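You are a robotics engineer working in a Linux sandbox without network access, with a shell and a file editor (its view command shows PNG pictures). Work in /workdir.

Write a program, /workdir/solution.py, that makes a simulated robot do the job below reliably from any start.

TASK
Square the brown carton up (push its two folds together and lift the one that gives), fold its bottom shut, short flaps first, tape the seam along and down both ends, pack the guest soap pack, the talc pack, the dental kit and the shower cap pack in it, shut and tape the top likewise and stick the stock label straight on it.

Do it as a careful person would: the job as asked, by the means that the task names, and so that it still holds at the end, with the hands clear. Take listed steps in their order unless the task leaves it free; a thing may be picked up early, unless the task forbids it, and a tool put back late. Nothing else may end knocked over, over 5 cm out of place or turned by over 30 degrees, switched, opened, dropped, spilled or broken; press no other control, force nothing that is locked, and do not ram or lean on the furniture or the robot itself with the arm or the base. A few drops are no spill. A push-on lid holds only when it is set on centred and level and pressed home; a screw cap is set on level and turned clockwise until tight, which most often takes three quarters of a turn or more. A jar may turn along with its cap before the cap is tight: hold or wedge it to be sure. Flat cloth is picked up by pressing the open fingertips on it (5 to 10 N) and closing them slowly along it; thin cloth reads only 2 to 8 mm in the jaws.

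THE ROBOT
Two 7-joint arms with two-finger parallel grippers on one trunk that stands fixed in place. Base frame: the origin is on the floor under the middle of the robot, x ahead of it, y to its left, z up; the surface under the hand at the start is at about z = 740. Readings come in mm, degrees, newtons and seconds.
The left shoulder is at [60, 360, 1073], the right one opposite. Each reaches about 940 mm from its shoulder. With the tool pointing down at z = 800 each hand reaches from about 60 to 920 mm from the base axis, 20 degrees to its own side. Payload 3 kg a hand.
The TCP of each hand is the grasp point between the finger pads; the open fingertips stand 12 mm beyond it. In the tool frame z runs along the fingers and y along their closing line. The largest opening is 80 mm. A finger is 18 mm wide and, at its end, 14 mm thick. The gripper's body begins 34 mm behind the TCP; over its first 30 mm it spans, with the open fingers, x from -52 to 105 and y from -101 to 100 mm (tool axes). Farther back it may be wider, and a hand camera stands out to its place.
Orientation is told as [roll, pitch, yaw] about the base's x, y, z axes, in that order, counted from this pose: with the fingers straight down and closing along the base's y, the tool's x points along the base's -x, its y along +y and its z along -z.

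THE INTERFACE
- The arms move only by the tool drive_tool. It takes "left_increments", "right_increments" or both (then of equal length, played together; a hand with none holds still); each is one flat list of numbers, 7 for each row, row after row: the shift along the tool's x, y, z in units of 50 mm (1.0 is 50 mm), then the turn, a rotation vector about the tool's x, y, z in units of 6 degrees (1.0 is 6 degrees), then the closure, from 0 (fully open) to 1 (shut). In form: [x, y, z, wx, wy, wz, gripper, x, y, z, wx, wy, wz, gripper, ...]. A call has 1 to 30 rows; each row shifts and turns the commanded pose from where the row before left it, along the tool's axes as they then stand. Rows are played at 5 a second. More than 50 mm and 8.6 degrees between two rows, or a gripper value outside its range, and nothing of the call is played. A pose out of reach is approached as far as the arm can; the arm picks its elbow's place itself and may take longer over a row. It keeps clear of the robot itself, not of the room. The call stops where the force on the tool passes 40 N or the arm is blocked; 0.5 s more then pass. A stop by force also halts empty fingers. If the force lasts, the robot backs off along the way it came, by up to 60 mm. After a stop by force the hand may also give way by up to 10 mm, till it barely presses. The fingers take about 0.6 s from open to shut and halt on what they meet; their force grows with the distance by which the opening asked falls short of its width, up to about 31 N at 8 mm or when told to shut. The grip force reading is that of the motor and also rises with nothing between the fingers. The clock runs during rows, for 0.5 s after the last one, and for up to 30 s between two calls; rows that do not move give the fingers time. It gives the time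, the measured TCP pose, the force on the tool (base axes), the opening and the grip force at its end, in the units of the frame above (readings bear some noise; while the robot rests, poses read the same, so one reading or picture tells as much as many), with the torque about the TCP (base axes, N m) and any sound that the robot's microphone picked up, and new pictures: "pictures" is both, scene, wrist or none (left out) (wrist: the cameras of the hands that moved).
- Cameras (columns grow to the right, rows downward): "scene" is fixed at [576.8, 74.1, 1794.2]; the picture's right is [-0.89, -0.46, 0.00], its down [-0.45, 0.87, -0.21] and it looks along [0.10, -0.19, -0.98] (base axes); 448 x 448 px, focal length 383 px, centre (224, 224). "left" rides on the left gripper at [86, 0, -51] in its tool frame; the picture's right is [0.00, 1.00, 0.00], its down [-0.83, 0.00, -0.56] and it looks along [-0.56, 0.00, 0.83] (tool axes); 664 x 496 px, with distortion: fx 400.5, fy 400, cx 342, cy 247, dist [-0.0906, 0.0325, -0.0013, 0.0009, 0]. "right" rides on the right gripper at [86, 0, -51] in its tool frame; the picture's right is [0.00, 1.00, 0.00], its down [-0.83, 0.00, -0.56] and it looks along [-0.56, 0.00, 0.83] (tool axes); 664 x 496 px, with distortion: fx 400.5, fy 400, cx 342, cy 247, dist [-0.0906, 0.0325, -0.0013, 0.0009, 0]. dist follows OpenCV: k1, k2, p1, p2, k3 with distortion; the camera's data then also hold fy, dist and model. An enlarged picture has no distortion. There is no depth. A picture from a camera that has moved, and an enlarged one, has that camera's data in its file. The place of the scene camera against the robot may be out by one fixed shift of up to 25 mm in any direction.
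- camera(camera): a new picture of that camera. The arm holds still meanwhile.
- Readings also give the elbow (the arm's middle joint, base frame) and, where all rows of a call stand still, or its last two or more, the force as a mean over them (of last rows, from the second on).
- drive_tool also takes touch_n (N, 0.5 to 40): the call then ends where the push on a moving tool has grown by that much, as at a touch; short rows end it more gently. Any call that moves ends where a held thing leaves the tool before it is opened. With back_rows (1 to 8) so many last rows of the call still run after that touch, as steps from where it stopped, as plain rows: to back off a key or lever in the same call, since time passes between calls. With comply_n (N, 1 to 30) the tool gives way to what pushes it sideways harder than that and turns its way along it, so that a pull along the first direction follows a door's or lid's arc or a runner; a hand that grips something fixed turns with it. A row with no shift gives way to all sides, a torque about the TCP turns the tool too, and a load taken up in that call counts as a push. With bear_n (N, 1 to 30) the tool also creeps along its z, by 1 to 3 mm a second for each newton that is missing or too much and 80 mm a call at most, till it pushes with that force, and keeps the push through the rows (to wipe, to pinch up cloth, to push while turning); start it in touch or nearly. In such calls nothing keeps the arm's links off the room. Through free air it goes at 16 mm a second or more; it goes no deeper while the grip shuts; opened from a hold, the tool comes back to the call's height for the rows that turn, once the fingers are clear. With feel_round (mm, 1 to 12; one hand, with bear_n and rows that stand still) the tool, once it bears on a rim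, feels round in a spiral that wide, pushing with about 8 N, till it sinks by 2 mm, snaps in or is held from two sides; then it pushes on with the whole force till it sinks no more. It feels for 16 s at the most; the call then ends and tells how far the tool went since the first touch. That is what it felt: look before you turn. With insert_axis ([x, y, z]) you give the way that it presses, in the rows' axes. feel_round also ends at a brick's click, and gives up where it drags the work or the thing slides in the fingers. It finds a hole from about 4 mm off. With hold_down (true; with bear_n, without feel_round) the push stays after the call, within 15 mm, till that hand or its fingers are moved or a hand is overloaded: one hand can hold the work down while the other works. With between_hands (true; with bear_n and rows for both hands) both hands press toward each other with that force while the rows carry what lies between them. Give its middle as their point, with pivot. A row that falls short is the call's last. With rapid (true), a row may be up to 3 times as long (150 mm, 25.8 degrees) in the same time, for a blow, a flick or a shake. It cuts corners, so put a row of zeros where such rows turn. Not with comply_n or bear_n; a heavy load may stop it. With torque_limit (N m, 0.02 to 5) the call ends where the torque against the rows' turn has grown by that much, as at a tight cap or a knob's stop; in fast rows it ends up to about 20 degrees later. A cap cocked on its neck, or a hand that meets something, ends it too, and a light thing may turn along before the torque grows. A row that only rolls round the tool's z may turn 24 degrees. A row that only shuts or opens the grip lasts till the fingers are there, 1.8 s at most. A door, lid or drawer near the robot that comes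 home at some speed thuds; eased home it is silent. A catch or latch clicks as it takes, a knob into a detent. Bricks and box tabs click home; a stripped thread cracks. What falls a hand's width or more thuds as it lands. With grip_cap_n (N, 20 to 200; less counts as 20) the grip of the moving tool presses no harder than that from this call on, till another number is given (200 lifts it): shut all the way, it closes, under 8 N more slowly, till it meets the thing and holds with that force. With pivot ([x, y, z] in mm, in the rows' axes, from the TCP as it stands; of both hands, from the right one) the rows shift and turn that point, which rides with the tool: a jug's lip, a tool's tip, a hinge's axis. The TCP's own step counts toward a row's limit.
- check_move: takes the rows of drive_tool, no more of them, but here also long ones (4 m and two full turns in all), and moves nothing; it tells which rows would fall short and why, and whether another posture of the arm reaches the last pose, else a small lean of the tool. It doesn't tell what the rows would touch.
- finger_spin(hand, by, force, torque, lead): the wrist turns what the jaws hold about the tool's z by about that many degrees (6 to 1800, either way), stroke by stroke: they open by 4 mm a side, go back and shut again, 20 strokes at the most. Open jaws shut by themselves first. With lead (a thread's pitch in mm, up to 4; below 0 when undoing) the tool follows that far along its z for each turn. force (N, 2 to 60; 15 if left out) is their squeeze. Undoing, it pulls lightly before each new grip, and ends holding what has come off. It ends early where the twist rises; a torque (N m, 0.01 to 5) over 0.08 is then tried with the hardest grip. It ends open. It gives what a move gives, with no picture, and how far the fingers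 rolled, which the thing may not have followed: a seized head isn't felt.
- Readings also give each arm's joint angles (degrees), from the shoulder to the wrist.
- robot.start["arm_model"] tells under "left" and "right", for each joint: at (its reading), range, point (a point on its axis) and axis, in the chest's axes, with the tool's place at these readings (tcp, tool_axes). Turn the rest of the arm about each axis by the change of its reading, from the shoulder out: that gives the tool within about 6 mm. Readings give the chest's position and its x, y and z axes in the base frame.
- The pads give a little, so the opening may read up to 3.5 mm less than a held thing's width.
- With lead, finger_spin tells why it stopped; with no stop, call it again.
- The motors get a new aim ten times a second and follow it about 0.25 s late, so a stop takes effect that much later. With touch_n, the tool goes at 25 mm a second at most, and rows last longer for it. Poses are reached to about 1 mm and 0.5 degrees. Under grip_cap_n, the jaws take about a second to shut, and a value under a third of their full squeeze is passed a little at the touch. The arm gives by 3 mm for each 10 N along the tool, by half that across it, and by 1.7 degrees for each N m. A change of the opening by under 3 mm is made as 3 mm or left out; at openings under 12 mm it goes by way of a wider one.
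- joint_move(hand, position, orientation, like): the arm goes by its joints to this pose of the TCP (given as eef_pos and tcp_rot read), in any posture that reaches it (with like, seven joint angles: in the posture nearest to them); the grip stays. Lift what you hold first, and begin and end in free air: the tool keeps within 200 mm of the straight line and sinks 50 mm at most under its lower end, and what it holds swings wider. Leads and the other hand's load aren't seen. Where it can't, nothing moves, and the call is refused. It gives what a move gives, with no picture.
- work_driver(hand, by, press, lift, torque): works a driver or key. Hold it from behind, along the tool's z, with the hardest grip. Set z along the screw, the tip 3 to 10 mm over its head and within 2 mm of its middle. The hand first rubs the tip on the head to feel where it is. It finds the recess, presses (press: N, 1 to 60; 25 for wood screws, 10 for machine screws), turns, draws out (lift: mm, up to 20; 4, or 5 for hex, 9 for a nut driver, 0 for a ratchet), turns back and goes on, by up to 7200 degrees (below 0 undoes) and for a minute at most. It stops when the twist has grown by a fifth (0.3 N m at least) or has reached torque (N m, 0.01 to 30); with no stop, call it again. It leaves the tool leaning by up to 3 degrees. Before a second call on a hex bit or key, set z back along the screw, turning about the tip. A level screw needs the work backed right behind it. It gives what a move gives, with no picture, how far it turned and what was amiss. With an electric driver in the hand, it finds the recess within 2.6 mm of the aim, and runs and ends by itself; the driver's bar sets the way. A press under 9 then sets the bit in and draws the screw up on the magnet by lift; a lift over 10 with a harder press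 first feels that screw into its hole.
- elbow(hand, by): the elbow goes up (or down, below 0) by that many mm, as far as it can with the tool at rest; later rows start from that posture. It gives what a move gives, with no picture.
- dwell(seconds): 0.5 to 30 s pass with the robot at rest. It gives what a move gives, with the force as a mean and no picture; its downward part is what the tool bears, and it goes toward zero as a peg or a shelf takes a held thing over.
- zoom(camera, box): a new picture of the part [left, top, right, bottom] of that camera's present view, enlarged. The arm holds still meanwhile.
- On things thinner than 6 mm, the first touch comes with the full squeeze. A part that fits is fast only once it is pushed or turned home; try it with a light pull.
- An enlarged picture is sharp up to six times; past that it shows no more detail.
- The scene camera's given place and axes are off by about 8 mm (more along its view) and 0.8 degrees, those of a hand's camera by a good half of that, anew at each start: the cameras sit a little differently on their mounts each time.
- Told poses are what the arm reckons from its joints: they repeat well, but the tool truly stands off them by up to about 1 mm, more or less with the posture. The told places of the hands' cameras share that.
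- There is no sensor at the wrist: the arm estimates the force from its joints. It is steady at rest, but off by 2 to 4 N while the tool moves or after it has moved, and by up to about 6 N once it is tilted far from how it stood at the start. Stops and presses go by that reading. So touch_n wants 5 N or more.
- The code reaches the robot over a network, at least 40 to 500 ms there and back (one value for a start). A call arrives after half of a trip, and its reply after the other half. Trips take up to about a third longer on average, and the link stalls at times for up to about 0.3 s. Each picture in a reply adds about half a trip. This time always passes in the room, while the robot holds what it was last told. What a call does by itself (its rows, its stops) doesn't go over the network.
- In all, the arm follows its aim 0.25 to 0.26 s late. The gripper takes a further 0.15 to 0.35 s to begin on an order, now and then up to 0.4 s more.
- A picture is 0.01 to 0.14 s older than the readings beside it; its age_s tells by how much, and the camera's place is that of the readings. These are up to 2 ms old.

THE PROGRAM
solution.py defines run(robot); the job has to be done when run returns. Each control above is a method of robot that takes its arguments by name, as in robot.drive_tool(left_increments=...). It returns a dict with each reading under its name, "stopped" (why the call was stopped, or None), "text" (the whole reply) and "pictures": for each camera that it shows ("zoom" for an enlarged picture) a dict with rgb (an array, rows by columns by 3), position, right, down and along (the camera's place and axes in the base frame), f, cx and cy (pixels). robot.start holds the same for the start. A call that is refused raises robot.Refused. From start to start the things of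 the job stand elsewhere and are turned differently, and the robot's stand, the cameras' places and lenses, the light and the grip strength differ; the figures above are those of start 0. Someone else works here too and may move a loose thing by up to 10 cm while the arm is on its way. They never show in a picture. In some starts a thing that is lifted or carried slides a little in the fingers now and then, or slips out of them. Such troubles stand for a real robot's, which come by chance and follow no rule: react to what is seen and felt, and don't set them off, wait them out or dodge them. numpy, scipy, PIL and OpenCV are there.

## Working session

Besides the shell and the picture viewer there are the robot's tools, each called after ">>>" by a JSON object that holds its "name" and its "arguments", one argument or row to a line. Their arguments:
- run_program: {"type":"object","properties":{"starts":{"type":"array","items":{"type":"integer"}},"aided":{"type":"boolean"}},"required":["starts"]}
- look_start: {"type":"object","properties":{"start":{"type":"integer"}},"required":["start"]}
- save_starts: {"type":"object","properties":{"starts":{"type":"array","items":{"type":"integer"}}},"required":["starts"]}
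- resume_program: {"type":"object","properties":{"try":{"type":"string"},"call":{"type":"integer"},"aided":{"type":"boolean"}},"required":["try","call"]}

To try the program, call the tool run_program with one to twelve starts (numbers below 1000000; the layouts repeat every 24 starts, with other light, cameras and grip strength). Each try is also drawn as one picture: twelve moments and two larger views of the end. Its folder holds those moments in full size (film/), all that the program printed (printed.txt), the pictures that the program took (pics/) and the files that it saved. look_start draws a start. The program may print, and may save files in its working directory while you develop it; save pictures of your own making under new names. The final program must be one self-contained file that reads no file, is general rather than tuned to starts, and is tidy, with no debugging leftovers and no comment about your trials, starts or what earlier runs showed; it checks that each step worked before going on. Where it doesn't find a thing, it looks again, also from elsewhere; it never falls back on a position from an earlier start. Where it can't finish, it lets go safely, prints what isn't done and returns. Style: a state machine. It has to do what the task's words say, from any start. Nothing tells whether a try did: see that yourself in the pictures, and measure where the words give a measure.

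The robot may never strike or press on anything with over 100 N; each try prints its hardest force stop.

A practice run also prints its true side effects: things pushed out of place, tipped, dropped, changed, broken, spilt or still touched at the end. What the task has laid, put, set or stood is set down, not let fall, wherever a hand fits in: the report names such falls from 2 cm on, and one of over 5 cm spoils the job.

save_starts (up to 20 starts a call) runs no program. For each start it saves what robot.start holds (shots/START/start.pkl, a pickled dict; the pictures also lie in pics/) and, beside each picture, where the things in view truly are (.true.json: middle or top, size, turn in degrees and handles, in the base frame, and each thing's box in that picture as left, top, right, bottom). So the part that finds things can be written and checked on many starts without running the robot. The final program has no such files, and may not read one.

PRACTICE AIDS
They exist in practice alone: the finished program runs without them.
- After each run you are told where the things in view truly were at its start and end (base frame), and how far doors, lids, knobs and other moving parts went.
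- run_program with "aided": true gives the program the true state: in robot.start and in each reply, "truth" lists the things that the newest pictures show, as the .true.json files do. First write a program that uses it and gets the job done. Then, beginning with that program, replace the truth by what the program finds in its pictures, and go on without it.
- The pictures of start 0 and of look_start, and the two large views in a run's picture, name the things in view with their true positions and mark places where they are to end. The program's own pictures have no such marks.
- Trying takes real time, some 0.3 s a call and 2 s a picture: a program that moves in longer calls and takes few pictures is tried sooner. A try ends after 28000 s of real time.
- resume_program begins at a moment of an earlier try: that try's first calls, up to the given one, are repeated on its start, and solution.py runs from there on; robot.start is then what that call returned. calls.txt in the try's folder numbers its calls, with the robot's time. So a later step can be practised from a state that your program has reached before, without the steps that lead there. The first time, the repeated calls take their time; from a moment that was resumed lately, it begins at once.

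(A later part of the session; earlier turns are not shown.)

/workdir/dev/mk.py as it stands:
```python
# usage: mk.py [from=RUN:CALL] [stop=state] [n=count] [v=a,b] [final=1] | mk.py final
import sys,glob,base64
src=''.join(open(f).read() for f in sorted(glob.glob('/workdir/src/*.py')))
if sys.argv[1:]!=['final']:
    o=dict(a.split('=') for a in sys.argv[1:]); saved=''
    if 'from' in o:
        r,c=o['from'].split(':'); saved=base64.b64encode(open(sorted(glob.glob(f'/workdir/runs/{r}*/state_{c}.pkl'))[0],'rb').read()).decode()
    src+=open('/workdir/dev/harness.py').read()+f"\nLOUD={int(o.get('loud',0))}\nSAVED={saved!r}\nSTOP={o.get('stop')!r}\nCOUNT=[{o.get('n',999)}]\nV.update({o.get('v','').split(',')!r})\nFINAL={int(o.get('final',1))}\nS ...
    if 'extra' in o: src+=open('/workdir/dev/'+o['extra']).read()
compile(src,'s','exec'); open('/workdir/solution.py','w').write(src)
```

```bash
        self.approach_gun(self.gun_place)
        length, angle = gap(self.table.gun, self.gun_place)
        if length > 25 or angle > 15:
            self.lift_gun()
            return "put_gun_back"
        self.rise("right")
        return "check_tape"

    def check_tape(self):
        self.shape = "shut" if self.tape_ran and not self.bottom_up else "open"
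        views = self.find_carton()
        if not self.tape_ran or self.shows(views, "orange", (-105, 105), (-8, 8), self.rim) < 0.75:
            return "fold_long"
        self.tick("shut and tape the bottom" if self.bottom_up else "shut and tape the top")
        return "flip" if self.bottom_up else "take_label"

    # ------------------------------------------------------------ label

    def take_label(self):
        """Peels the label off the feeder by its free end."""
        arms, table = self.arms, self.table
        self.make_way()

        def at_feeder(*stations):
            return {"left": [table.feeder @ pose([x, 0, LABEL_HEIGHT + z], LABEL_HAND) for x, z in stations]}

        for _ in range(4):
            arms.travel(at_feeder((-120, 150), (-120, 70)), jaws=80)
            hover = arms.aim["left"]
            seen, = self.search("label feeder", lambda views: find_feeder(views, table.front, table.feeder),
                                arms.look("left"), "left")
            moved, table.feeder = max(gap(seen, table.feeder)), seen
            if moved < 15 and arms.aim["left"] is hover:
                break
        arms.go(at_feeder((-80, 4)), step=20, jaws=36)
        if arms.go(at_feeder((-54, 4)), step=8, rest=1, touch_n=10):
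            raise Trouble("the fingers met something in front of the label")
        arms.go(at_feeder((-48, 14)), step=3, jaws=16, rest=1)
        arms.go(at_feeder((-41, 19)), step=3, rest=1)
        arms.jaws(0, "left")
        arms.travel(at_feeder((-36, 30), (-28, 45), (-15, 65), (0, 85), (0, 110), (-20, 150)), step=6)
        arms.travel(at_feeder((-100, 150)), step=15)
        bed = apply(table.feeder, grid(range(0, 50, 3), range(-10, 35, 3), [LABEL_HEIGHT]))
        if colour_share(arms.look("left"), bed, "white", "light") > 0.7:
            raise Trouble("the label is still on the feeder")
        return "lay_label"

    def lay_label(self):
        """Bends the label onto the carton beside the seam; the right hand holds it there while the left lets go."""
        arms = self.arms

        def at_carton(*stations):
            return {"left": [self.carton @ pose([x, LABEL_LINE, self.rim + 1.5 + z], LABEL_HAND) for x, z in stations]}

        def thumb(height, away=0):
            rotation = turn(EZ, 20) @ inward("right", 50, EZ)
            return self.carton @ tip_pose([34, LABEL_LINE - 15 - away, self.rim + height], rotation, [-9, 0, 12.5])

        arms.travel(at_carton((-5, 130)), step=25)
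        arms.go(at_carton((-5, 82), (-12, 70), (-22, 55), (-31, 38), (-37, 27)), step=4, rest=2)
        arms.travel({"right": [thumb(120, 120), thumb(25, 40), thumb(15)]}, jaws=6)
        arms.press("right", lambda depth: thumb(-depth), -EZ, 9, 4, -6, 8)
        arms.go(at_carton((-35, 27)), jaws=9, rest=3)
        arms.go(at_carton((-50, 27)), step=3, rest=2)
        arms.go(at_carton((-85, 30)), step=5)
        arms.travel(at_carton((-85, 120)))
        arms.travel({"right": [thumb(25), thumb(150, 150)]})
        return "smooth_label"

    def smooth_label(self):
        """Presses the label down with the fingertips, from end to end."""
        arms = self.arms

        def tips(x, height):
            rotation = axes([sin(12), 0, -cos(12)], -EX)
            return self.carton @ tip_pose([x, LABEL_LINE, self.rim + height], rotation, [9, 0, 12.5])

        self.make_way()
        arms.travel({"left": tips(40, 60)}, jaws=26)
        depth = arms.press("left", lambda depth: tips(40, -depth), -EZ, 8, 3, -8, 8)
        arms.go({"left": [tips(x, height) for x in (20, 0, -20, -42) for height in (8, -depth, -depth, 8)]}, step=10)
        arms.travel({"left": tips(-42, 100)})
        self.smoothed = True
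        return "check_label"

    def check_label(self):
        views = self.find_carton()
        label = [(["white"], grid((-57, 57), (-38, 38), [self.rim]))]
        frame, score = fit(views, label, [self.carton @ pose(LABEL_LINE * EY)], 30, 20)
        if score < SURE["label"]:
            self.smoothed = False
            return "take_label"
        if not self.smoothed:
            return "smooth_label"
        if gap(frame, self.carton)[1] > 8:
            print("The label is stuck on askew.")
            return "give_up"
        self.tick("stick the label on")
        return "done"


def run(robot):
    Job(robot).run()
E
python3 - <<'E'
p='/workdir/src/a_geometry.py'; s=open(p).read()
s=s.replace("import collections\n","import collections\nimport contextlib\n").replace('"""A step did not work, and trying again has not helped."""','"""A step did not work."""'); open(p,'w').write(s)
p='/workdir/src/c_find.py'; s=open(p).read()
s=s.replace('HUB = np.array','WALL_ANGLES = (0, 12, 24, 36, 48, 60, 72, 90)\nHUB = np.array',1)
s=s.replace('''    return FLAT_CARTON if angle < 5 else [(["card"], np.vstack([bottom, bottom + [0, -150 * cos(angle), 7 + 150 * sin(angle)]]))]''','''    top = bottom + [0, -150 * cos(angle), 7 + 150 * sin(angle)]
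    return [(["card"], np.vstack([bottom, top]))] if angle else FLAT_CARTON''')
s=s.replace('''    guesses = [max((on_table(*hub[:2, 3], yaw) @ pose(-HUB) for yaw in range(0, 360, 3)), key=partial(handle_share, views))
               for hub in patches(views, "orange", 45, front, 11000)]
''','''    guesses = [max((on_table(*hub[:2, 3], yaw) @ pose(-HUB) for yaw in range(0, 360, 3)),
                   key=lambda frame: handle_share(views, frame))
               for hub in patches(views, "orange", 45, front, 11000)]
''')
open(p,'w').write(s)
p='/workdir/src/a_geometry.py'; s=open(p).read(); s=s.replace("from functools import partial\n",""); open(p,'w').write(s)
p='/workdir/src/d_arms.py'; s=open(p).read()
s=s.replace('''        self.heard = ""
        for first in''','''        for first in''')
s=s.replace('''        self.go({hand: [within_reach(T, hand) for T in listed(goal)] for hand, goal in goals.items()}, rest=1, **options)
''','''        goals = {hand: [within_reach(T, hand) for T in listed(goal)] for hand, goal in goals.items()}
        self.go(goals, rest=1, **options)
''')
s=s.replace('''        like = [bearing - 0.4 * out, 15 + 0.2 * out, 0.45 * out, joints[3], 0, 60, bearing + SIDE[hand] * lean_and_twist(T, hand)[1]]
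        angles = Rotation.from_matrix(T[:3, :3] @ DOWN).as_euler("xyz", degrees=True)
        self.now = self.robot.joint_move(hand=hand, position=T[:3, 3].tolist(), orientation=angles.tolist(), like=like)
        self.aim[hand] = self.at(hand)
''','''        last_joint = bearing + SIDE[hand] * lean_and_twist(T, hand)[1]
        like = [bearing - 0.4 * out, 15 + 0.2 * out, 0.45 * out, joints[3], 0, 60, last_joint]
        angles = Rotation.from_matrix(T[:3, :3] @ DOWN).as_euler("xyz", degrees=True).tolist()
        with contextlib.suppress(self.robot.Refused):
            self.now = self.robot.joint_move(hand=hand, position=T[:3, 3].tolist(), orientation=angles, like=like)
            self.aim[hand] = self.at(hand)
''')
open(p,'w').write(s)
p='/workdir/src/e_plan.py'; s=open(p).read()
s=s.replace('''        spots = grid(np.arange(self.front + 110, self.front + 200, 10), np.arange(-320, 20, 10))
''','''        spots = grid(self.front + np.arange(110, 221, 10), np.arange(-320, 20, 10))
''')
s=s.replace('''            straining = (lack(np.linalg.norm(wrist(place @ gun_pose(-135, 179 - LEG, 33) @ gun_grasp(), "right")), 305)
''','''            near_end = place @ gun_pose(-135, 179 - LEG, 33)
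            straining = (lack(np.linalg.norm(wrist(near_end @ gun_grasp(), "right")), 295)
                         + 4 * lack(distance(SHOULDER["right"][None], near_end @ pose([-152, -17.5, 29])), 168)
''')
s=s.replace("+ lack(place[0, 3], self.front + 130) + lack(100,","+ lack(place[0, 3], self.front + 130) + 0.5 * lack(self.front + 190, place[0, 3])\n                    + lack(100,")
s=s.replace("                    + 3 * lack(800, distance(SHOULDER[\"left\"][None], place))\n","                    + 3 * lack(self.front + 190, place[0, 3])\n                    + 3 * lack(800, distance(SHOULDER[\"left\"][None], place))\n")
open(p,'w').write(s)
E
cd dev; python3 w.py | cut -c1-70
```

```text
0 517 [ 647. -150.] 0 handle 307.0 wrist 334.0 gun [ 741. -596.] -2 st
1 420 [ 570. -150.] 10 handle 212.0 wrist 302.0 gun [ 634. -586.] 10 s
2 418 [ 578. -270.] 0 handle 179.0 wrist 293.0 gun [ 662. -717.] 29 st
3 517 [ 647. -150.] 0 handle 307.0 wrist 334.0 gun [ 772. -629.] 24 st
4 367 [ 557. -230.] 25 handle 170.0 wrist 395.0 gun [ 590. -583.] 3 st
5 468 [ 608. -190.] 0 handle 251.0 wrist 299.0 gun [ 673. -612.] -2 st
6 467 [ 607. -150.] 0 handle 279.0 wrist 296.0 gun [ 701. -497.] 4 str
7 518 [ 638. -160.] 0 handle 294.0 wrist 326.0 gun [ 744. -641.] 9 str
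8 517 [ 637. -160.] 0 handle 293.0 wrist 325.0 gun [ 736. -637.] 10 st
9 517 [ 647. -150.] 0 handle 307.0 wrist 334.0 gun [ 733. -623.] 10 st
10 517 [ 647. -160.] 0 handle 300.0 wrist 334.0 gun [ 811. -558.] 35 s
11 468 [ 608. -190.] 0 handle 251.0 wrist 299.0 gun [ 684. -636.] 10 s
12 517 [ 627. -190.] 0 handle 266.0 wrist 317.0 gun [ 737. -659.] 10 s
13 420 [ 580. -200.] 5 handle 204.0 wrist 297.0 gun [ 640. -609.] 10 s
14 468 [ 608. -200.] 0 handle 245.0 wrist 300.0 gun [ 688. -559.] 10 s
15 468 [ 608. -150.] 0 handle 280.0 wrist 296.0 gun [ 688. -714.] 10 s
16 320 [ 520. -200.] 35 handle 170.0 wrist 407.0 gun [ 545. -591.] 10 
17 517 [ 637. -160.] 5 handle 273.0 wrist 345.0 gun [ 737. -625.] 10 s
18 567 [ 677. -160.] -5 handle 345.0 wrist 347.0 gun [ 824. -655.] 24 
19 418 [ 558. -200.] 10 handle 171.0 wrist 301.0 gun [ 638. -594.] 10 
20 468 [ 608. -200.] 0 handle 245.0 wrist 300.0 gun [ 646. -539.] 8 st
21 517 [ 637. -170.] 0 handle 286.0 wrist 325.0 gun [ 724. -722.] -1 s
22 468 [ 608. -150.] 0 handle 280.0 wrist 296.0 gun [ 684. -486.] 10 s
23 517 [ 647. -150.] 0 handle 307.0 wrist 334.0 gun [ 737. -525.] 10 s
```

```bash
cd /workdir; wc -l src/*.py dev/harness.py dev/dry.py dev/mk.py; cat src/a_geometry.py src/b_view.py
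```

```text
  113 src/a_geometry.py
  143 src/b_view.py
  160 src/c_find.py
  147 src/d_arms.py
  208 src/e_plan.py
  810 src/f_job.py
  110 dev/harness.py
  130 dev/dry.py
   10 dev/mk.py
 1831 total
"""Squares a flat carton, tapes its bottom, packs it, tapes its top and labels it, with two arms."""
import collections
import contextlib
import itertools
import math

import cv2
import numpy as np
from scipy.optimize import least_squares
from scipy.spatial.transform import Rotation

EX, EY, EZ = np.eye(3)
DOWN = np.diag([-1.0, 1.0, -1.0])
HANDS = ("left", "right")
SIDE = {"left": 1, "right": -1}
SHOULDER = {"left": np.array([60.0, 360.0, 1073.0]), "right": np.array([60.0, -360.0, 1073.0])}
TABLE = 740.0


class Trouble(Exception):
    """A step did not work."""


# ---------------------------------------------------------------- geometry

def sin(degrees):
    return np.sin(np.radians(degrees))


def cos(degrees):
    return np.cos(np.radians(degrees))


def wrap(degrees, period=360):
    return (degrees + period / 2) % period - period / 2


def lack(have, need):
    return max(0.0, need - have)


def listed(thing):
    return thing if isinstance(thing, list) else [thing]


def unit(v):
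    return np.asarray(v, float) / np.linalg.norm(v)


def turn(axis, degrees):
    return Rotation.from_rotvec(unit(axis) * math.radians(degrees)).as_matrix()


def axes(z, x):
    """Tool axes with the fingers along z and the camera's side as near to x as may be."""
    z = unit(z)
    x = unit(np.asarray(x, float) - z * np.dot(z, x))
    return np.column_stack([x, np.cross(z, x), z])


def pose(place, rotation=np.eye(3)):
    T = np.eye(4)
    T[:3, :3], T[:3, 3] = rotation, place
    return T


def tip_pose(place, rotation, tip):
    """The pose that brings the point tip of the tool to place."""
    return pose(np.asarray(place, float) - rotation @ tip, rotation)


def inward(hand, lean, camera):
    """Tool axes that lean from the hand's own side toward the middle."""
    return axes([0, -SIDE[hand] * sin(lean), -cos(lean)], camera)


def on_table(x, y, yaw):
    return pose([x, y, TABLE], turn(EZ, yaw))


def yaw_of(T):
    return math.degrees(math.atan2(T[1, 0], T[0, 0]))


def inverse(T):
    return pose(-T[:3, :3].T @ T[:3, 3], T[:3, :3].T)


def apply(T, points):
    return np.asarray(points, float) @ T[:3, :3].T + T[:3, 3]


def shifted(T, by):
    return pose(T[:3, 3] + by, T[:3, :3])


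def raised(T, by):
    return shifted(T, by * EZ)


def gap(A, B):
    """Distance and angle between two poses."""
    return (np.linalg.norm(A[:3, 3] - B[:3, 3]),
            math.degrees(Rotation.from_matrix(A[:3, :3].T @ B[:3, :3]).magnitude()))


def blend(A, B, share):
    twist = Rotation.from_matrix(A[:3, :3].T @ B[:3, :3]).as_rotvec()
    return pose(A[:3, 3] + share * (B[:3, 3] - A[:3, 3]), A[:3, :3] @ Rotation.from_rotvec(twist * share).as_matrix())


def grid(*ranges):
    return np.array(list(itertools.product(*ranges)), float)


# ---------------------------------------------------------------- pictures

CAMERA_AT = np.array([86.0, 0.0, -51.0])
CAMERA_AXES = np.array([EY, unit([-0.83, 0, -0.56]), unit([-0.56, 0, 0.83])])
TONE = np.array([[1, -1, 0], [0, -1, 1], [0, 0.3, 0]], np.float32)
PAD = np.array([[9, 39.6, 10.1], [9, 49.0, 10.0], [9, 48.9, -5.3], [-9, 48.9, -5.0], [-9, 40.8, -4.8]])
PADS_IN_VIEW = np.array([0.0, 38.0, 92.0])


class Edges:
    """The edges of a model, cut into pieces of three points each."""

    def __init__(self, segments, piece=20.0):
        points, ways = [], []
        for a, b in np.asarray(segments, float):
            count = max(1, round(np.linalg.norm(b - a) / piece))
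            shares = (np.arange(3 * count) + 0.5) / (3 * count)
            points += list(a + np.outer(shares, b - a))
            ways += [unit(b - a)] * (3 * count)
        self.points, self.ways = np.array(points), np.array(ways)


class View:
    """A picture of a hand's camera.

    Its tone is red over green, blue over green and brightness, as logarithms, counted from the table's tone.
    """

    def __init__(self, picture, mount=np.eye(4), table=0.0, opening=None):
        told = pose(picture["position"], np.column_stack([picture[k] for k in ("right", "down", "along")]))
        self.pose = told @ mount
        self.place = self.pose[:3, 3]
        self.focus = np.array([picture["f"], picture["fy"]])
        self.centre = np.array([picture["cx"], picture["cy"]]) - 0.5
        self.distortion = picture["dist"]
        light = np.log(cv2.GaussianBlur(picture["rgb"].astype(np.float32), (0, 0), 0.8) + 12)
        self.tone = light @ TONE.T - np.float32(table)
        self.clear = np.ones(light.shape[:2], np.float32)
        self.smooth = {}
        if opening is not None:
            self.hide_fingers(told @ inverse(pose(CAMERA_AT, CAMERA_AXES.T)), opening)

    def hide_fingers(self, tool, opening):
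        for side in (-1, 1):
            corners = [[x, side * (opening / 2 + y), z] for x in (-12, 12)
                       for y, z in ((-2, 14), (16, 14), (-2, -10), (19, -10), (10, -40), (36, -40))]
            self.hide(apply(tool, corners))

    def hide(self, points):
        """Leaves out what lies behind the hull of these points."""
        outline = cv2.convexHull(np.round(self.project(points)).clip(-5000, 5000).astype(np.int32))
        cv2.fillConvexPoly(self.clear, outline, 0.0)

    def project(self, points):
        local = (np.asarray(points, float) - self.place) @ self.pose[:3, :3]
        depth = np.maximum(local[..., 2], 5.0)
        x, y = local[..., 0] / depth, local[..., 1] / depth
        k1, k2, p1, p2, k3 = self.distortion
        r = np.minimum(x * x + y * y, 2.0)
        gain = 1 + r * (k1 + r * (k2 + r * k3))
        return np.stack([x * gain + 2 * p1 * x * y + p2 * (r + 2 * x * x),
                         y * gain + 2 * p2 * x * y + p1 * (r + 2 * y * y)], -1) * self.focus + self.centre

    @staticmethod
    def sample(image, pixels):
        """The image at these pixels (rows by columns by 2); zero outside it."""
        return cv2.remap(image, pixels.astype(np.float32), None, cv2.INTER_LINEAR)

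    def tones(self, points):
        """The tone at these points (rows by columns by 3), and whether they are in view."""
        pixels = self.project(points)
        return self.sample(self.tone, pixels), self.sample(self.clear, pixels) > 0.99

    def steps(self, points, ways, width):
        """For each piece of each of several placed models: the step in tone across it, and whether it is in view."""
        if width not in self.smooth:
            self.smooth[width] = cv2.GaussianBlur(self.tone, (0, 0), width / 2)
        pixels = self.project(points)
        along = self.project(points + ways) - pixels
        across = along[..., ::-1] * (width, -width) / (np.linalg.norm(along, axis=-1, keepdims=True) + 1e-9)
        step = self.sample(self.smooth[width], pixels + across) - self.sample(self.smooth[width], pixels - across)
        seen = np.minimum(self.sample(self.clear, pixels + across), self.sample(self.clear, pixels - across))
        return (step.reshape(len(points), -1, 3, 3).mean(axis=2),
                seen.reshape(len(points), -1, 3).min(axis=2) > 0.99)


def find_mount(pictures):
    """How a hand's camera truly sits against its told place, from the pads of the open fingers in its pictures."""
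    local = dict(position=CAMERA_AT, right=CAMERA_AXES[0], down=CAMERA_AXES[1], along=CAMERA_AXES[2])
    views = [View({**picture, **local}) for picture in pictures]
    mirrored = (PAD * (1, -1, 1))[::-1]
    edges = Edges([pair for pad in (PAD, mirrored) for pair in zip(pad, pad[1:])], piece=6)
    points, ways = (edges.points - CAMERA_AT) @ CAMERA_AXES.T, edges.ways @ CAMERA_AXES.T
    best = np.zeros(4)
    stages = [(14, 24, 21, 0, 7), (3, 6, 9, 0, 4), (1.2, 3, 7, 0.6, 3)] + [(0.4, 1.2, 5, 0.3, 1.5)] * 3
    for reach, depth, count, roll, width in stages:
        span = np.linspace(-1, 1, count)
        tries = best + grid(reach * span, reach * span, depth * span, np.unique(np.linspace(-roll, roll, 5)))
        rolls = Rotation.from_euler("z", tries[:, 3:], degrees=True).as_matrix()
        placed = (points - tries[:, None, :3]) @ rolls @ CAMERA_AXES + CAMERA_AT
        score = sum(np.tanh(6 * view.steps(placed, ways @ rolls @ CAMERA_AXES, width)[0][..., 2]).mean(axis=1)
                    for view in views)
        best = tries[np.argmax(score)]
    return pose(best[:3], turn(EZ, best[3]))


def find_table_tone(views):
    """The tone of the bare table: that of the brighter part of its middle."""
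    strip = grid(range(600, 780, 6), range(-750, 320, 6), [TABLE])[None]
    tones = np.concatenate([tone[seen] for tone, seen in (view.tones(strip) for view in views)])
    low, high = np.percentile(tones[:, 2], (55, 92))
    return np.median(tones[(tones[:, 2] >= low) & (tones[:, 2] <= high)], axis=0)


def find_table_edge(views, start, way, breadth):
    """How far from start, along way, the table begins; or the view begins, if the table's edge is out of it."""
    depths = np.arange(0, 360, 3)
    points = start + depths[:, None, None] * way + np.outer(np.arange(0, breadth, 10), np.cross(EZ, way))
    tones, seen = zip(*(view.tones(points) for view in views))
    light = np.ma.array(np.array(tones)[..., 2], mask=~np.array(seen)).mean(axis=0)
    rise = np.ma.median(light[4:] - light[:-4], axis=1)
    return float(depths[2 + rise.argmax()] if rise.max() > 0.06 else depths[np.argmax(light.count(axis=1) > 0)])


def find_squint(sightings):
    """The turn of a camera about the finger pads that makes its sightings of things from two sides agree.

    A sighting is a pair of a view and the place of the thing in it.
    """
    def turned(angles):
        return tip_pose(PADS_IN_VIEW, Rotation.from_euler("xy", angles, degrees=True).as_matrix(), PADS_IN_VIEW)

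    def place(view, seen_at, angles):
        camera = view.pose @ turned(angles)
        ray = camera[:3, :3] @ apply(inverse(view.pose), seen_at)
        return (camera[:3, 3] + ray * (seen_at[2] - camera[2, 3]) / ray[2])[:2]

    def misses(angles):
        return np.concatenate([place(*one, angles) - place(*other, angles) for one, other in sightings] + [angles])

    return turned(least_squares(misses, np.zeros(2), loss="soft_l1", f_scale=2).x)
```

```bash
cd /workdir; cat src/c_find.py
```

```text
# ---------------------------------------------------------------- finding things

COLOURS = {name: np.array(tone) for name, tone in {
    "light": (0, 0, 0.02), "shade": (0, 0, -0.16), "white": (-0.05, 0.16, 0.05), "dark": (0, 0.24, -0.27),
    "card": (0.14, -0.11, -0.14), "orange": (0.32, -0.45, -0.14), "yellow": (0.09, -0.8, 0),
    "green": (-0.58, -0.26, -0.06), "blue": (-0.5, 0.55, -0.13), "pink": (0.3, 0.3, -0.05)}.items()}
PACKS = {"talc pack": ("green", (88, 48, 34)), "guest soap pack": ("yellow", (84, 54, 32)),
         "shower cap pack": ("pink", (70, 50, 28)), "dental kit": ("blue", (125, 36, 28))}


def block(length, width, height):
    return grid((-length / 2, length / 2), (-width / 2, width / 2), (0, height))


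def drum(x, y, radius, *heights):
    return np.array([[x + radius * cos(a), y + radius * sin(a), z] for a in range(0, 360, 20) for z in heights])


# A model is a list of convex parts: the colours along a part's outline, and its corners in the thing's frame.
FLAT_CARTON = [(["card"], np.vstack([grid((-127, 127), [107], (0, 7)), grid((-127, 127), [-257], (4, 11))]))]
WALL_ANGLES = (0, 12, 24, 36, 48, 60, 72, 90)
HUB = np.array([33.5, 10.0, 0.0])
GUN = [(["blue"], drum(*HUB[:2], 37, 53)), (["orange"], drum(*HUB[:2], 54, 5, 53)),
       (["blue"], grid((-152, -20), (-28, -7), (14, 44)))]
FEEDER = [(["light"], grid((-57, 57), (-38, 38), [75])), (["dark"], grid((-28, 82), (-59, 59), (0, 74)))]


def pack_model(name, size):
    return [([PACKS[name][0], "white"], block(*size))]


def tube_model(angle):
    """The carton on its side, with its short walls raised by this angle."""
    bottom = grid((-127, 127), (-113, 113), [0])
    top = bottom + [0, -150 * cos(angle), 7 + 150 * sin(angle)]
    return [(["card"], np.vstack([bottom, top]))] if angle else FLAT_CARTON


def nearest_colour(tones):
    distances = [((tones - tone) ** 2).sum(axis=-1) for tone in COLOURS.values()]
    return np.array(list(COLOURS))[np.argmin(distances, axis=0)]


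def colour_share(views, points, *colours):
    """The share of these points that show one of the colours, in the view in which it is largest."""
    return max(np.mean(seen & np.isin(nearest_colour(tones), colours))
               for tones, seen in (view.tones(points[None]) for view in views))


def patches(views, colour, height, front, area):
    """The largest patches of a colour on a level plane above the table: for each, the frame of its rectangle."""
    xs, ys = np.arange(front - 30, 1020, 3), np.arange(-900, 520, 3)
    points = grid(xs, [0], [TABLE + height])[:, None] + np.outer(ys, EY)
    found = []
    for view in views:
        tones, seen = view.tones(points)
        mask = np.uint8(seen & (nearest_colour(cv2.blur(tones, (3, 3))) == colour))
        mask = cv2.morphologyEx(mask, cv2.MORPH_OPEN, np.ones((3, 3)))
        mask = cv2.morphologyEx(mask, cv2.MORPH_CLOSE, np.ones((7, 7)))
        for outline in cv2.findContours(mask, cv2.RETR_EXTERNAL, cv2.CHAIN_APPROX_SIMPLE)[0]:
            share = 9 * cv2.contourArea(outline) / area
            corners = cv2.boxPoints(cv2.minAreaRect(outline))[:, ::-1] * 3 + (xs[0], ys[0])
            long_side = max(corners[1] - corners[0], corners[2] - corners[1], key=np.linalg.norm)
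            if 0.2 < share < 4:
                yaw = math.degrees(math.atan2(long_side[1], long_side[0]))
                found.append((abs(math.log(share)), on_table(*corners.mean(axis=0), yaw)))
    kept = []
    for _, frame in sorted(found, key=lambda item: item[0]):
        if all(gap(frame, other)[0] > 25 for other in kept):
            kept.append(frame)
    return kept[:4]


def outline(view, corners, frame, open_top):
    """The edges that bound a convex part in a view; of an open-topped part only those that reach the table."""
    order = cv2.convexHull(view.project(apply(frame, corners)).astype(np.float32), returnPoints=False).ravel()
    segments = zip(corners[order], corners[np.roll(order, -1)])
    return Edges([(a, b) for a, b in segments if not open_top or min(a[2], b[2]) < 1])


def rate(views, model, frame, shifts, size, open_top):
    """How well the model's outlines lie on edges in the views, for several small shifts and turns of its frame."""
    rotations = frame[:3, :3] @ Rotation.from_euler("z", shifts[:, 2:], degrees=True).as_matrix()
    places = frame[:3, 3] + shifts[:, :2] @ frame[:3, :2].T
    total, count = np.zeros(len(shifts)), np.zeros(len(shifts))
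    for view in views:
        width = max(1.5, round(0.8 * size * view.focus[0] / np.linalg.norm(view.place - frame[:3, 3])))
        for colours, corners in model:
            edges = outline(view, corners, frame, open_top)
            step, seen = view.steps(edges.points @ rotations.transpose(0, 2, 1) + places[:, None],
                                    edges.ways @ rotations.transpose(0, 2, 1), width)
            fitting = np.tanh(np.max([-step @ unit(COLOURS[colour]) for colour in colours], axis=0) / 0.1)
            strength = np.tanh(np.linalg.norm(step, axis=-1) / 0.15)
            total += (seen * (fitting + strength) / 2).sum(axis=1)
            count += seen.sum(axis=1)
    return total / (count + 4)


def fit(views, model, guesses, reach=15.0, swing=12.0, open_top=False):
    """The frame near one of the guesses in which the model suits the views best, and its score from 0 to 1."""
    radius = np.linalg.norm(np.vstack([corners for _, corners in model])[:, :2], axis=1).max()
    size, frames, score = min(12.0, reach / 3), guesses, 0.0
    while frames and size > 0.4:
        span, angle = np.arange(-reach, reach + 0.01, size), math.degrees(size / radius)
        shifts = grid(span, span, np.linspace(-swing, swing, 2 * math.ceil(swing / angle) + 1))
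        scores = np.array([rate(views, model, frame, shifts, size, open_top) for frame in frames])
        which, best = np.unravel_index(scores.argmax(), scores.shape)
        frames, score = [frames[which] @ pose([*shifts[best, :2], 0], turn(EZ, shifts[best, 2]))], scores.max()
        size, reach, swing = size / 2, size * 1.5, angle * 1.5
    return (frames[0] if frames else None), score


def find_pack(views, front, name, *known):
    """A pack's frame, its size as it lies, and the score."""
    colour, (length, width, height) = PACKS[name]
    best = None, None, 0.0
    for size in ((length, width, height), (length, height, width), (width, height, length)):
        guesses = patches(views, colour, size[2] * 0.7, front, size[0] * size[1])
        frame, score = fit(views, pack_model(name, size), guesses + list(known), swing=20)
        if score > best[2] + 0.03:
            best = frame, size, score
    return best


def find_flat_carton(views, front, *known):
    guesses = [on_table(*frame[:2, 3], wrap(yaw_of(frame) + 90, 180)) @ pose(75 * EY)
               for frame in patches(views, "card", 8, front, 364 * 254)]
    return fit(views, FLAT_CARTON, guesses + list(known), reach=36)


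def handle_share(views, frame):
    """How much of the gun's handle shows blue, in the view that shows most of it."""
    return colour_share(views, apply(frame, grid(range(-140, -30, 5), (-21, -14), [44])), "blue")


def find_gun(views, front, *known):
    guesses = [max((on_table(*hub[:2, 3], yaw) @ pose(-HUB) for yaw in range(0, 360, 3)),
                   key=lambda frame: handle_share(views, frame))
               for hub in patches(views, "orange", 45, front, 11000)]
    frame, score = fit(views, GUN, guesses + list(known), reach=18, swing=10)
    return frame, score if score and handle_share(views, frame) > 0.4 else 0.0


def find_feeder(views, front, *known):
    guesses = [on_table(*frame[:2, 3], yaw) @ pose(-27 * EX)
               for frame in patches(views, "dark", 55, front, 14000) for yaw in range(-60, 61, 30)]
    return fit(views, FEEDER, guesses + list(known), reach=36, swing=16)


def sightings(views, models):
    """Of the things that both of two views show well: where each view has them."""
    pairs = []
    for model, frame in models:
        middle = np.vstack([corners for _, corners in model]).mean(axis=0)
        fits = [fit([view], model, [frame], 9, 3) for view in views]
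        if all(score > 0.5 for _, score in fits):
            pairs.append([(view, apply(seen, middle)) for view, (seen, _) in zip(views, fits)])
    return pairs
```

```bash
cd /workdir; cat src/d_arms.py src/e_plan.py
```

```text
# ---------------------------------------------------------------- arms

def wrist(T, hand):
    """Where the wrist is, seen from the shoulder."""
    return T[:3, 3] - 207 * T[:3, 2] - SHOULDER[hand]


def stretch(T, hand):
    """How far the arm is stretched beyond what is easy for it; at 15 mm it is straight."""
    arm = wrist(T, hand)
    return np.linalg.norm(arm - 88 * unit(arm - T[:3, 2] * (arm @ T[:3, 2]))) - 703


def within_reach(T, hand):
    """This pose, drawn toward the shoulder if it would stretch the arm."""
    return shifted(T, -unit(wrist(T, hand) * (1, 1, 0)) * lack(3, stretch(T, hand)))


def lean_and_twist(T, hand):
    """The tool's lean from straight down (a rotation vector) and its twist, unwrapped to suit the last joint."""
    lean = np.cross(-EZ, T[:3, 2])
    lean *= math.acos(np.clip(-T[2, 2], -1, 1)) / max(np.linalg.norm(lean), 1e-9)
    twist = yaw_of(Rotation.from_rotvec(-lean).as_matrix() @ T[:3, :3] @ DOWN)
    outward = unit(wrist(T, hand) * (1, 1, 0))
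    middle = math.degrees(math.atan2(outward[1], outward[0]) - lean @ outward) - 45 * SIDE[hand]
    return lean, middle + wrap(twist - middle)


def glide(A, B, hand):
    """The way from pose A to pose B, as a function of the share gone."""
    if gap(A, B)[1] < 30:
        return lambda share: blend(A, B, share)
    (lean_a, twist_a), (lean_b, twist_b) = lean_and_twist(A, hand), lean_and_twist(B, hand)
    return lambda share: pose(A[:3, 3] + share * (B[:3, 3] - A[:3, 3]),
                              Rotation.from_rotvec(lean_a + share * (lean_b - lean_a)).as_matrix()
                              @ turn(EZ, twist_a + share * (twist_b - twist_a)) @ DOWN)


class Arms:
    """Moves the two hands through poses of the base frame, and takes their pictures."""

    def __init__(self, robot):
        self.robot, self.now = robot, robot.start
        self.aim = {hand: self.at(hand) for hand in HANDS}
        self.width = {hand: 80.0 for hand in HANDS}
        self.mount = {hand: np.eye(4) for hand in HANDS}
        self.table_tone = {hand: 0.0 for hand in HANDS}
        self.heard = ""

    def at(self, hand):
        rotation = Rotation.from_euler("xyz", self.now[hand + "_tcp_rot"], degrees=True).as_matrix()
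        return pose(self.now[hand + "_eef_pos"], rotation @ DOWN)

    def opening(self, hand):
        return self.now[hand + "_opening"]

    def force(self, hand):
        return np.array(self.now.get(hand + "_mean force", self.now[hand + "_contact_force"]), float)

    def paths(self, goals, step, spin):
        """Cuts the ways through the goals into rows, as many for one hand as for the other."""
        goals = {hand: listed(goal) for hand, goal in goals.items()}
        paths = {hand: [self.aim[hand]] for hand in goals}
        for k in range(max(map(len, goals.values()))):
            ways = {hand: glide(paths[hand][-1], goal[min(k, len(goal) - 1)], hand) for hand, goal in goals.items()}
            parts = np.array([gap(way(i / 6), way((i + 1) / 6)) for way in ways.values() for i in range(6)])
            count = max(1, math.ceil(6 * (parts / (step, spin)).max() - 1e-6))
            for hand, way in ways.items():
                paths[hand] += [way((i + 1) / count) for i in range(count)]
        return paths

    def rows(self, hand, path):
        rows = []
        for before, after in zip(path, path[1:]):
            step = inverse(before) @ after
            twist = Rotation.from_matrix(step[:3, :3]).as_rotvec(degrees=True)
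            rows += [*step[:3, 3] / 50, *twist / 6, 1 - self.width[hand] / 80]
        return [float(number) for number in rows]

    def go(self, goals, step=40.0, spin=8.0, jaws=None, rest=0, **options):
        """Moves each hand to its goal, a pose or a list of poses. Tells whether a touch ended the move."""
        paths = self.paths(goals, step, spin)
        for hand, path in paths.items():
            path += [path[-1]] * rest
            self.width[hand] = self.width[hand] if jaws is None else jaws
        for first in range(0, len(path) - 1, 30):
            parts = {hand: path[first:first + 31] for hand, path in paths.items()}
            rows = {hand + "_increments": self.rows(hand, part) for hand, part in parts.items()}
            self.now = self.robot.drive_tool(**rows, **options)
            self.heard += str(self.now.get("heard", ""))
            stopped, short = self.now["stopped"], "hand out of reach" in self.now["text"]
            for hand, part in parts.items():
                self.aim[hand] = self.at(hand) if stopped or short else part[-1]
            if short and max(gap(self.at(hand), part[-1])[0] for hand, part in parts.items()) > 12:
                raise Trouble("a hand cannot reach its place")
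            if stopped and "as was asked" in stopped:
                return True
            if stopped:
                raise Trouble(stopped)
        return False

    def travel(self, goals, **options):
        """A move that ends in free air, where the hands truly stand at their aims."""
        goals = {hand: [within_reach(T, hand) for T in listed(goal)] for hand, goal in goals.items()}
        self.go(goals, rest=1, **options)
        for hand in goals:
            self.aim[hand] = self.at(hand)

    def press(self, hand, way, toward, force, stiffness, start, end, idle=None):
        """Follows way(depth) from free air at start till the hand pushes with this force, and tells the depth."""
        self.go({hand: way(start)}, step=5, rest=2)
        idle, depth = self.force(hand) if idle is None else idle, start
        while (push := (idle - self.force(hand)) @ toward) < force - 1:
            if depth >= end:
                raise Trouble("there is nothing to press on")
            depth = min(end, depth + np.clip((force - push) / stiffness, 1, 5))
            self.go({hand: way(depth)}, step=3, rest=2)
        return depth

    def jaws(self, width, *hands):
        self.go({hand: self.aim[hand] for hand in hands}, jaws=width, rest=2)

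    def settle(self, hand, out):
        """With the tool where it is, takes an arm that has drifted into an easy posture, its elbow so far outward."""
        T, joints = self.aim[hand], self.now[hand + "_joint angles"]
        line = unit(wrist(T, hand) * (1, 1, 0))
        outward = SIDE[hand] * np.cross(EZ, line) @ (self.now[hand + "_elbow"] - SHOULDER[hand])
        if abs(outward - out) < 60 and max(abs(joints[2]), abs(joints[4])) < 95 and joints[5] > 15:
            return
        bearing = -SIDE[hand] * math.degrees(math.atan2(line[1], line[0]))
        last_joint = bearing + SIDE[hand] * lean_and_twist(T, hand)[1]
        like = [bearing - 0.4 * out, 15 + 0.2 * out, 0.45 * out, joints[3], 0, 60, last_joint]
        angles = Rotation.from_matrix(T[:3, :3] @ DOWN).as_euler("xyz", degrees=True).tolist()
        with contextlib.suppress(self.robot.Refused):
            self.now = self.robot.joint_move(hand=hand, position=T[:3, 3].tolist(), orientation=angles, like=like)
            self.aim[hand] = self.at(hand)

    def picture(self, hand):
        return self.robot.camera(camera=hand)["pictures"][hand]

    def view(self, hand, picture):
        return View(picture, self.mount[hand], self.table_tone[hand], self.opening(hand))

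    def look(self, *hands):
        return [self.view(hand, self.picture(hand)) for hand in hands]


# ---------------------------------------------------------------- planning

ROLLER = np.array([141.0, -50.0, 29.0])
LEG = 47
PACKING_PITCH = 22
HAND_SHAPE = np.vstack([grid((-24, 0, 24), np.linspace(-101, 101, 15), (-36, -90)), grid((-50, 98), (-15, 15), [-45]),
                        grid([112], (-15, 15), [-66]), grid((-44, 44), (-40, 40, 105), (-125, -170))])


def gun_grasp(lean=0.0):
    """The hand on the gun's handle, in the gun's frame."""
    return pose([-32, -17.5, 31], turn(EY, -lean) @ DOWN)


def gun_pose(x, z, pitch):
    """The gun with its roller at x along the seam and z above the table, pitched nose down."""
    return tip_pose([x, 0, z], turn(EY, pitch) @ turn(EX, 90), ROLLER)


def pitched(pitch):
    return axes([sin(pitch), 0, -cos(pitch)], EX)


def awkwardness(T):
    """A cost for poses that take the left arm near the end of its reach or of its last joint, or fold its wrist."""
    arm = wrist(T, "left")
    reach, backward = np.linalg.norm(arm), -unit(arm[:2]) @ T[:2, 2]
    last_joint = lean_and_twist(T, "left")[1] - math.degrees(math.atan2(arm[1], arm[0]))
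    return (3 * lack(last_joint, -175) + 3 * lack(90, last_joint) + lack(-40, stretch(T, "left")) + lack(reach, 430)
            + 0.5 * max(backward, 0) * lack(reach, 680))


def footprint(frame, xs, ys):
    return apply(frame, grid(np.linspace(*xs, 10), np.linspace(*ys, 8), [0]))


def pack_box(frame, size):
    return frame, (-size[0] / 2, size[0] / 2), (-size[1] / 2, size[1] / 2), (-50, size[2])


def pack_footprint(frame, size):
    return footprint(*pack_box(frame, size)[:3])


def room(points, frame, *spans):
    """How far the points keep outside a box in this frame; below zero where they enter it."""
    local = apply(inverse(frame), points)[:, :len(spans)]
    low, high = np.array(spans, float).T
    beyond = np.maximum(low - local, local - high)
    return (np.linalg.norm(beyond.clip(0), axis=1) + beyond.max(axis=1).clip(max=0)).min()


def distance(points, frame):
    return np.linalg.norm(points[:, :2] - frame[:2, 3], axis=1).min()


def squaring_room(points, place):
    return min(room(points, place, (-130, 130), (-262, 150)), room(points, place, (-45, 75), (0, 262)),
               distance(points, place) - 145)


def working_room(points, place):
    return min(room(points, place, (-35, 35), (-205, 205)), distance(points, place) - 150)


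def open_carton_box(place):
    return on_table(*place[:2, 3], 0), (-120, 120), (-152, 152), (-50, 172)


class Table:
    """What lies where on the table, and the places chosen for the work."""

    def __init__(self, front, left_end):
        self.front, self.left_end = front, left_end
        self.gun = self.feeder = self.squaring_place = self.work_place = None
        self.packs = {}
        self.flat_way = []

    def tall_things(self):
        return np.vstack([footprint(self.feeder, (-57, 84), (-60, 60)), footprint(self.gun, (-153, -20), (-28, -7)),
                          footprint(self.gun, (-20, 153), (-62, 64))])

    def choose_places(self, flat):
        """Chooses where to square the carton, and where and how turned to do the rest."""
        tall = self.tall_things()
        packs = [pack_footprint(*pack) for pack in self.packs.values()]
        label_way = footprint(self.feeder, (-230, -57), (-40, 110))
        spots = grid(self.front + np.arange(110, 221, 10), np.arange(-320, 20, 10))

        def way(place):
            return [blend(flat, place, share) for share in np.linspace(0.2, 1, 5)]

        def squaring_cost(place):
            crowding = (lack(room(tall, place, (-127, 127), (-262, 190)), 15)
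                        + lack(room(tall, place, (-50, 50), (-340, 0)), 15)
                        + lack(room(tall, place, (-105, 105), (-315, 262)), 10) + lack(distance(tall, place), 155)
                        + lack(min(room(tall, frame, (-127, 127), (-260, 110)) for frame in way(place)), 8))
            return (10 * crowding + 25 * sum(squaring_room(pack, place) < 5 for pack in packs)
                    + 0.5 * lack(place[0, 3], self.front + 135) + 0.5 * lack(place[0, 3], 520)
                    + 3 * lack(self.front + 190, place[0, 3])
                    + 3 * lack(800, distance(SHOULDER["left"][None], place))
                    + 0.1 * np.linalg.norm(place[:2, 3] - (600, -170)))

        def work_cost(place):
            crowding = (lack(distance(tall, place), 180) + lack(room(tall, place, (-110, 110), (-230, 230)), 10)
                        + lack(room(label_way, place, (-114, 114), (-79, 79)), 15))
            near_end = place @ gun_pose(-135, 179 - LEG, 33)
            straining = (lack(np.linalg.norm(wrist(near_end @ gun_grasp(), "right")), 295)
                         + 4 * lack(distance(SHOULDER["right"][None], near_end @ pose([-152, -17.5, 29])), 168)
                         + lack(-10, stretch(place @ gun_pose(140, 200, 90) @ gun_grasp(), "right"))
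                         + lack(790, distance(SHOULDER["left"][None], place)))
            return (10 * crowding + 3 * straining + 15 * sum(working_room(pack, place) < 5 for pack in packs)
                    + lack(place[0, 3], self.front + 130) + 0.5 * lack(self.front + 190, place[0, 3])
                    + lack(100, gap(place, self.squaring_place)[0])
                    + 1.5 * abs(yaw_of(place)) + 0.3 * lack(place[1, 3], -150))

        self.squaring_place = min((on_table(*spot, 0) for spot in spots), key=squaring_cost)
        self.flat_way = [flat] + way(self.squaring_place)
        self.work_place = min((on_table(*spot, yaw) for spot in spots for yaw in range(-20, 36, 5)), key=work_cost)

    def spare_room(self, points):
        """How far a pack with this footprint keeps out of the way of the work that is still to do."""
        rooms = [room(points, frame, (-127, 127), (-260, 110)) for frame in self.flat_way]
        rooms += [squaring_room(points, self.squaring_place)] if self.flat_way else []
        return min([working_room(points, self.work_place)] + rooms)

    def obstacles(self, name):
        """Boxes round the feeder's body and all packs but the named one."""
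        packs = [pack_box(*pack) for other, pack in self.packs.items() if other != name]
        return packs + [(self.feeder, (-30, 84), (-60, 60), (-50, 76))]

    def hand_room(self, T, opening, name, carton):
        """How far a hand at this pose keeps from the carton's box and from all else but the named pack."""
        fingers = grid((-9, 9), np.outer((-1, 1), (opening / 2, opening / 2 + 15)).ravel(), (12, -10))
        points = apply(T, np.vstack([HAND_SHAPE, fingers]))
        under_label = self.feeder, (-57, 0), (-38, 38), (-50, 76)
        return min(points[:, 2].min() - TABLE, *(room(points, *box) for box in [carton, under_label, *self.obstacles(name)]))

    def grasps(self, name, frame, carton, pitches=(0, PACKING_PITCH, -PACKING_PITCH)):
        """Clear grasps of a pack in this frame, the easiest first: cost, the left hand's pose in the frame, opening."""
        size = self.packs[name][1]
        options = []
        for pitch, flip in itertools.product(pitches, (0, 180)):
            grasp = pose((size[2] - 2) * EZ, turn(EZ, flip) @ pitched(pitch))
            clear, opening = max((min(10, self.hand_room(frame @ grasp, opening, name, carton)), opening)
                                 for opening in (min(80, size[1] + 24), size[1] + 12))
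            if clear > 3 and stretch(frame @ grasp, "left") < 10:
                options.append((8 * lack(clear, 8) + awkwardness(frame @ grasp), grasp, opening))
        return sorted(options, key=lambda option: option[0])

    def packing_cost(self, name, frame):
        """How hard it will be to take a pack from this frame once the carton stands open."""
        grasps = self.grasps(name, frame, open_carton_box(self.work_place), [PACKING_PITCH])
        return grasps[0][0] if grasps else 1000

    def well_placed(self, name):
        frame, size = self.packs[name]
        return self.spare_room(pack_footprint(frame, size)) > 5 and self.packing_cost(name, frame) < 50

    def table_room(self, points):
        return min(points[:, 0].min() - self.front, self.left_end - points[:, 1].max())

    def parking(self, name, carton):
        """A grasp of a pack, its opening, and a free place for the pack from which it is easy to take again."""
        frame, size = self.packs[name]
        grasps = self.grasps(name, frame, carton)
        if not grasps:
            return None
        others = np.vstack([footprint(*box[:3]) for box in self.obstacles(name)])
        places = []
        for x, y, yaw in grid(self.front + np.arange(35, 400, 20), np.arange(0, self.left_end - 30, 20), range(0, 180, 30)):
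            place = on_table(x, y, yaw)
            points = pack_footprint(place, size)
            inside, apart = self.table_room(points), room(others, *pack_box(place, size)[:3])
            if inside > 10 and apart > 10 and self.spare_room(points) > 12:
                strain = min(awkwardness(place @ pose(30 * EZ, turn(EZ, flip) @ pitched(PACKING_PITCH))) for flip in (0, 180))
                places.append((strain + lack(apart, 45) + lack(inside, 25) + 0.05 * gap(place, frame)[0], place))
        places = (place for _, place in sorted(places, key=lambda option: option[0]) if self.packing_cost(name, place) < 25)
        options = []
        for (rank, place), flip, (cost, grasp, opening) in itertools.product(
                enumerate(itertools.islice(places, 25)), (0, 180), grasps):
            place = place @ pose([0, 0, 0], turn(EZ, flip))
            if self.hand_room(place @ grasp, size[1] + 12, name, carton) > 6:
                strain = awkwardness(place @ grasp) + 0.03 * gap(place, frame)[1]
                options.append((cost + rank + strain, grasp, opening, place))
        return min(options, key=lambda option: option[0])[1:] if options else None

    def sliding(self, name, carton):
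        """For a pack that is hemmed in: the left hand's pose in its frame, and the shift that draws it into the open."""
        frame, size = self.packs[name]
        points = pack_footprint(frame, size)
        options = []
        for length, heading in grid(range(20, 141, 20), range(0, 360, 30)):
            shift = length * turn(EZ, heading) @ EX
            grasps = self.grasps(name, shifted(frame, shift), carton)
            if not grasps or self.table_room(points + shift) < 5:
                continue
            swept = np.vstack([points + share * shift for share in (0.25, 0.5, 0.75, 1)])
            crowding = sum(lack(room(swept, *box[:3]), 3) for box in [carton, *self.obstacles(name)])
            for share, yaw, pitch in grid((0, -0.3, 0.3), range(0, 360, 45), (0, -PACKING_PITCH)):
                press = tip_pose([share * size[0], 0, size[2]], turn(EZ, yaw) @ pitched(pitch), [9 * (pitch < 0), 0, 12.5])
                clear = min(self.hand_room(shifted(frame @ press, part * shift), 4, name, carton) for part in (0, 1))
                if clear > 4 and stretch(frame @ press, "left") < 10:
                    cost = grasps[0][0] + 20 * crowding + 0.5 * length + 60 * abs(share) + 3 * lack(clear, 12)
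                    options.append((cost + awkwardness(frame @ press), press, shift))
        return min(options, key=lambda option: option[0])[1:] if options else None
```

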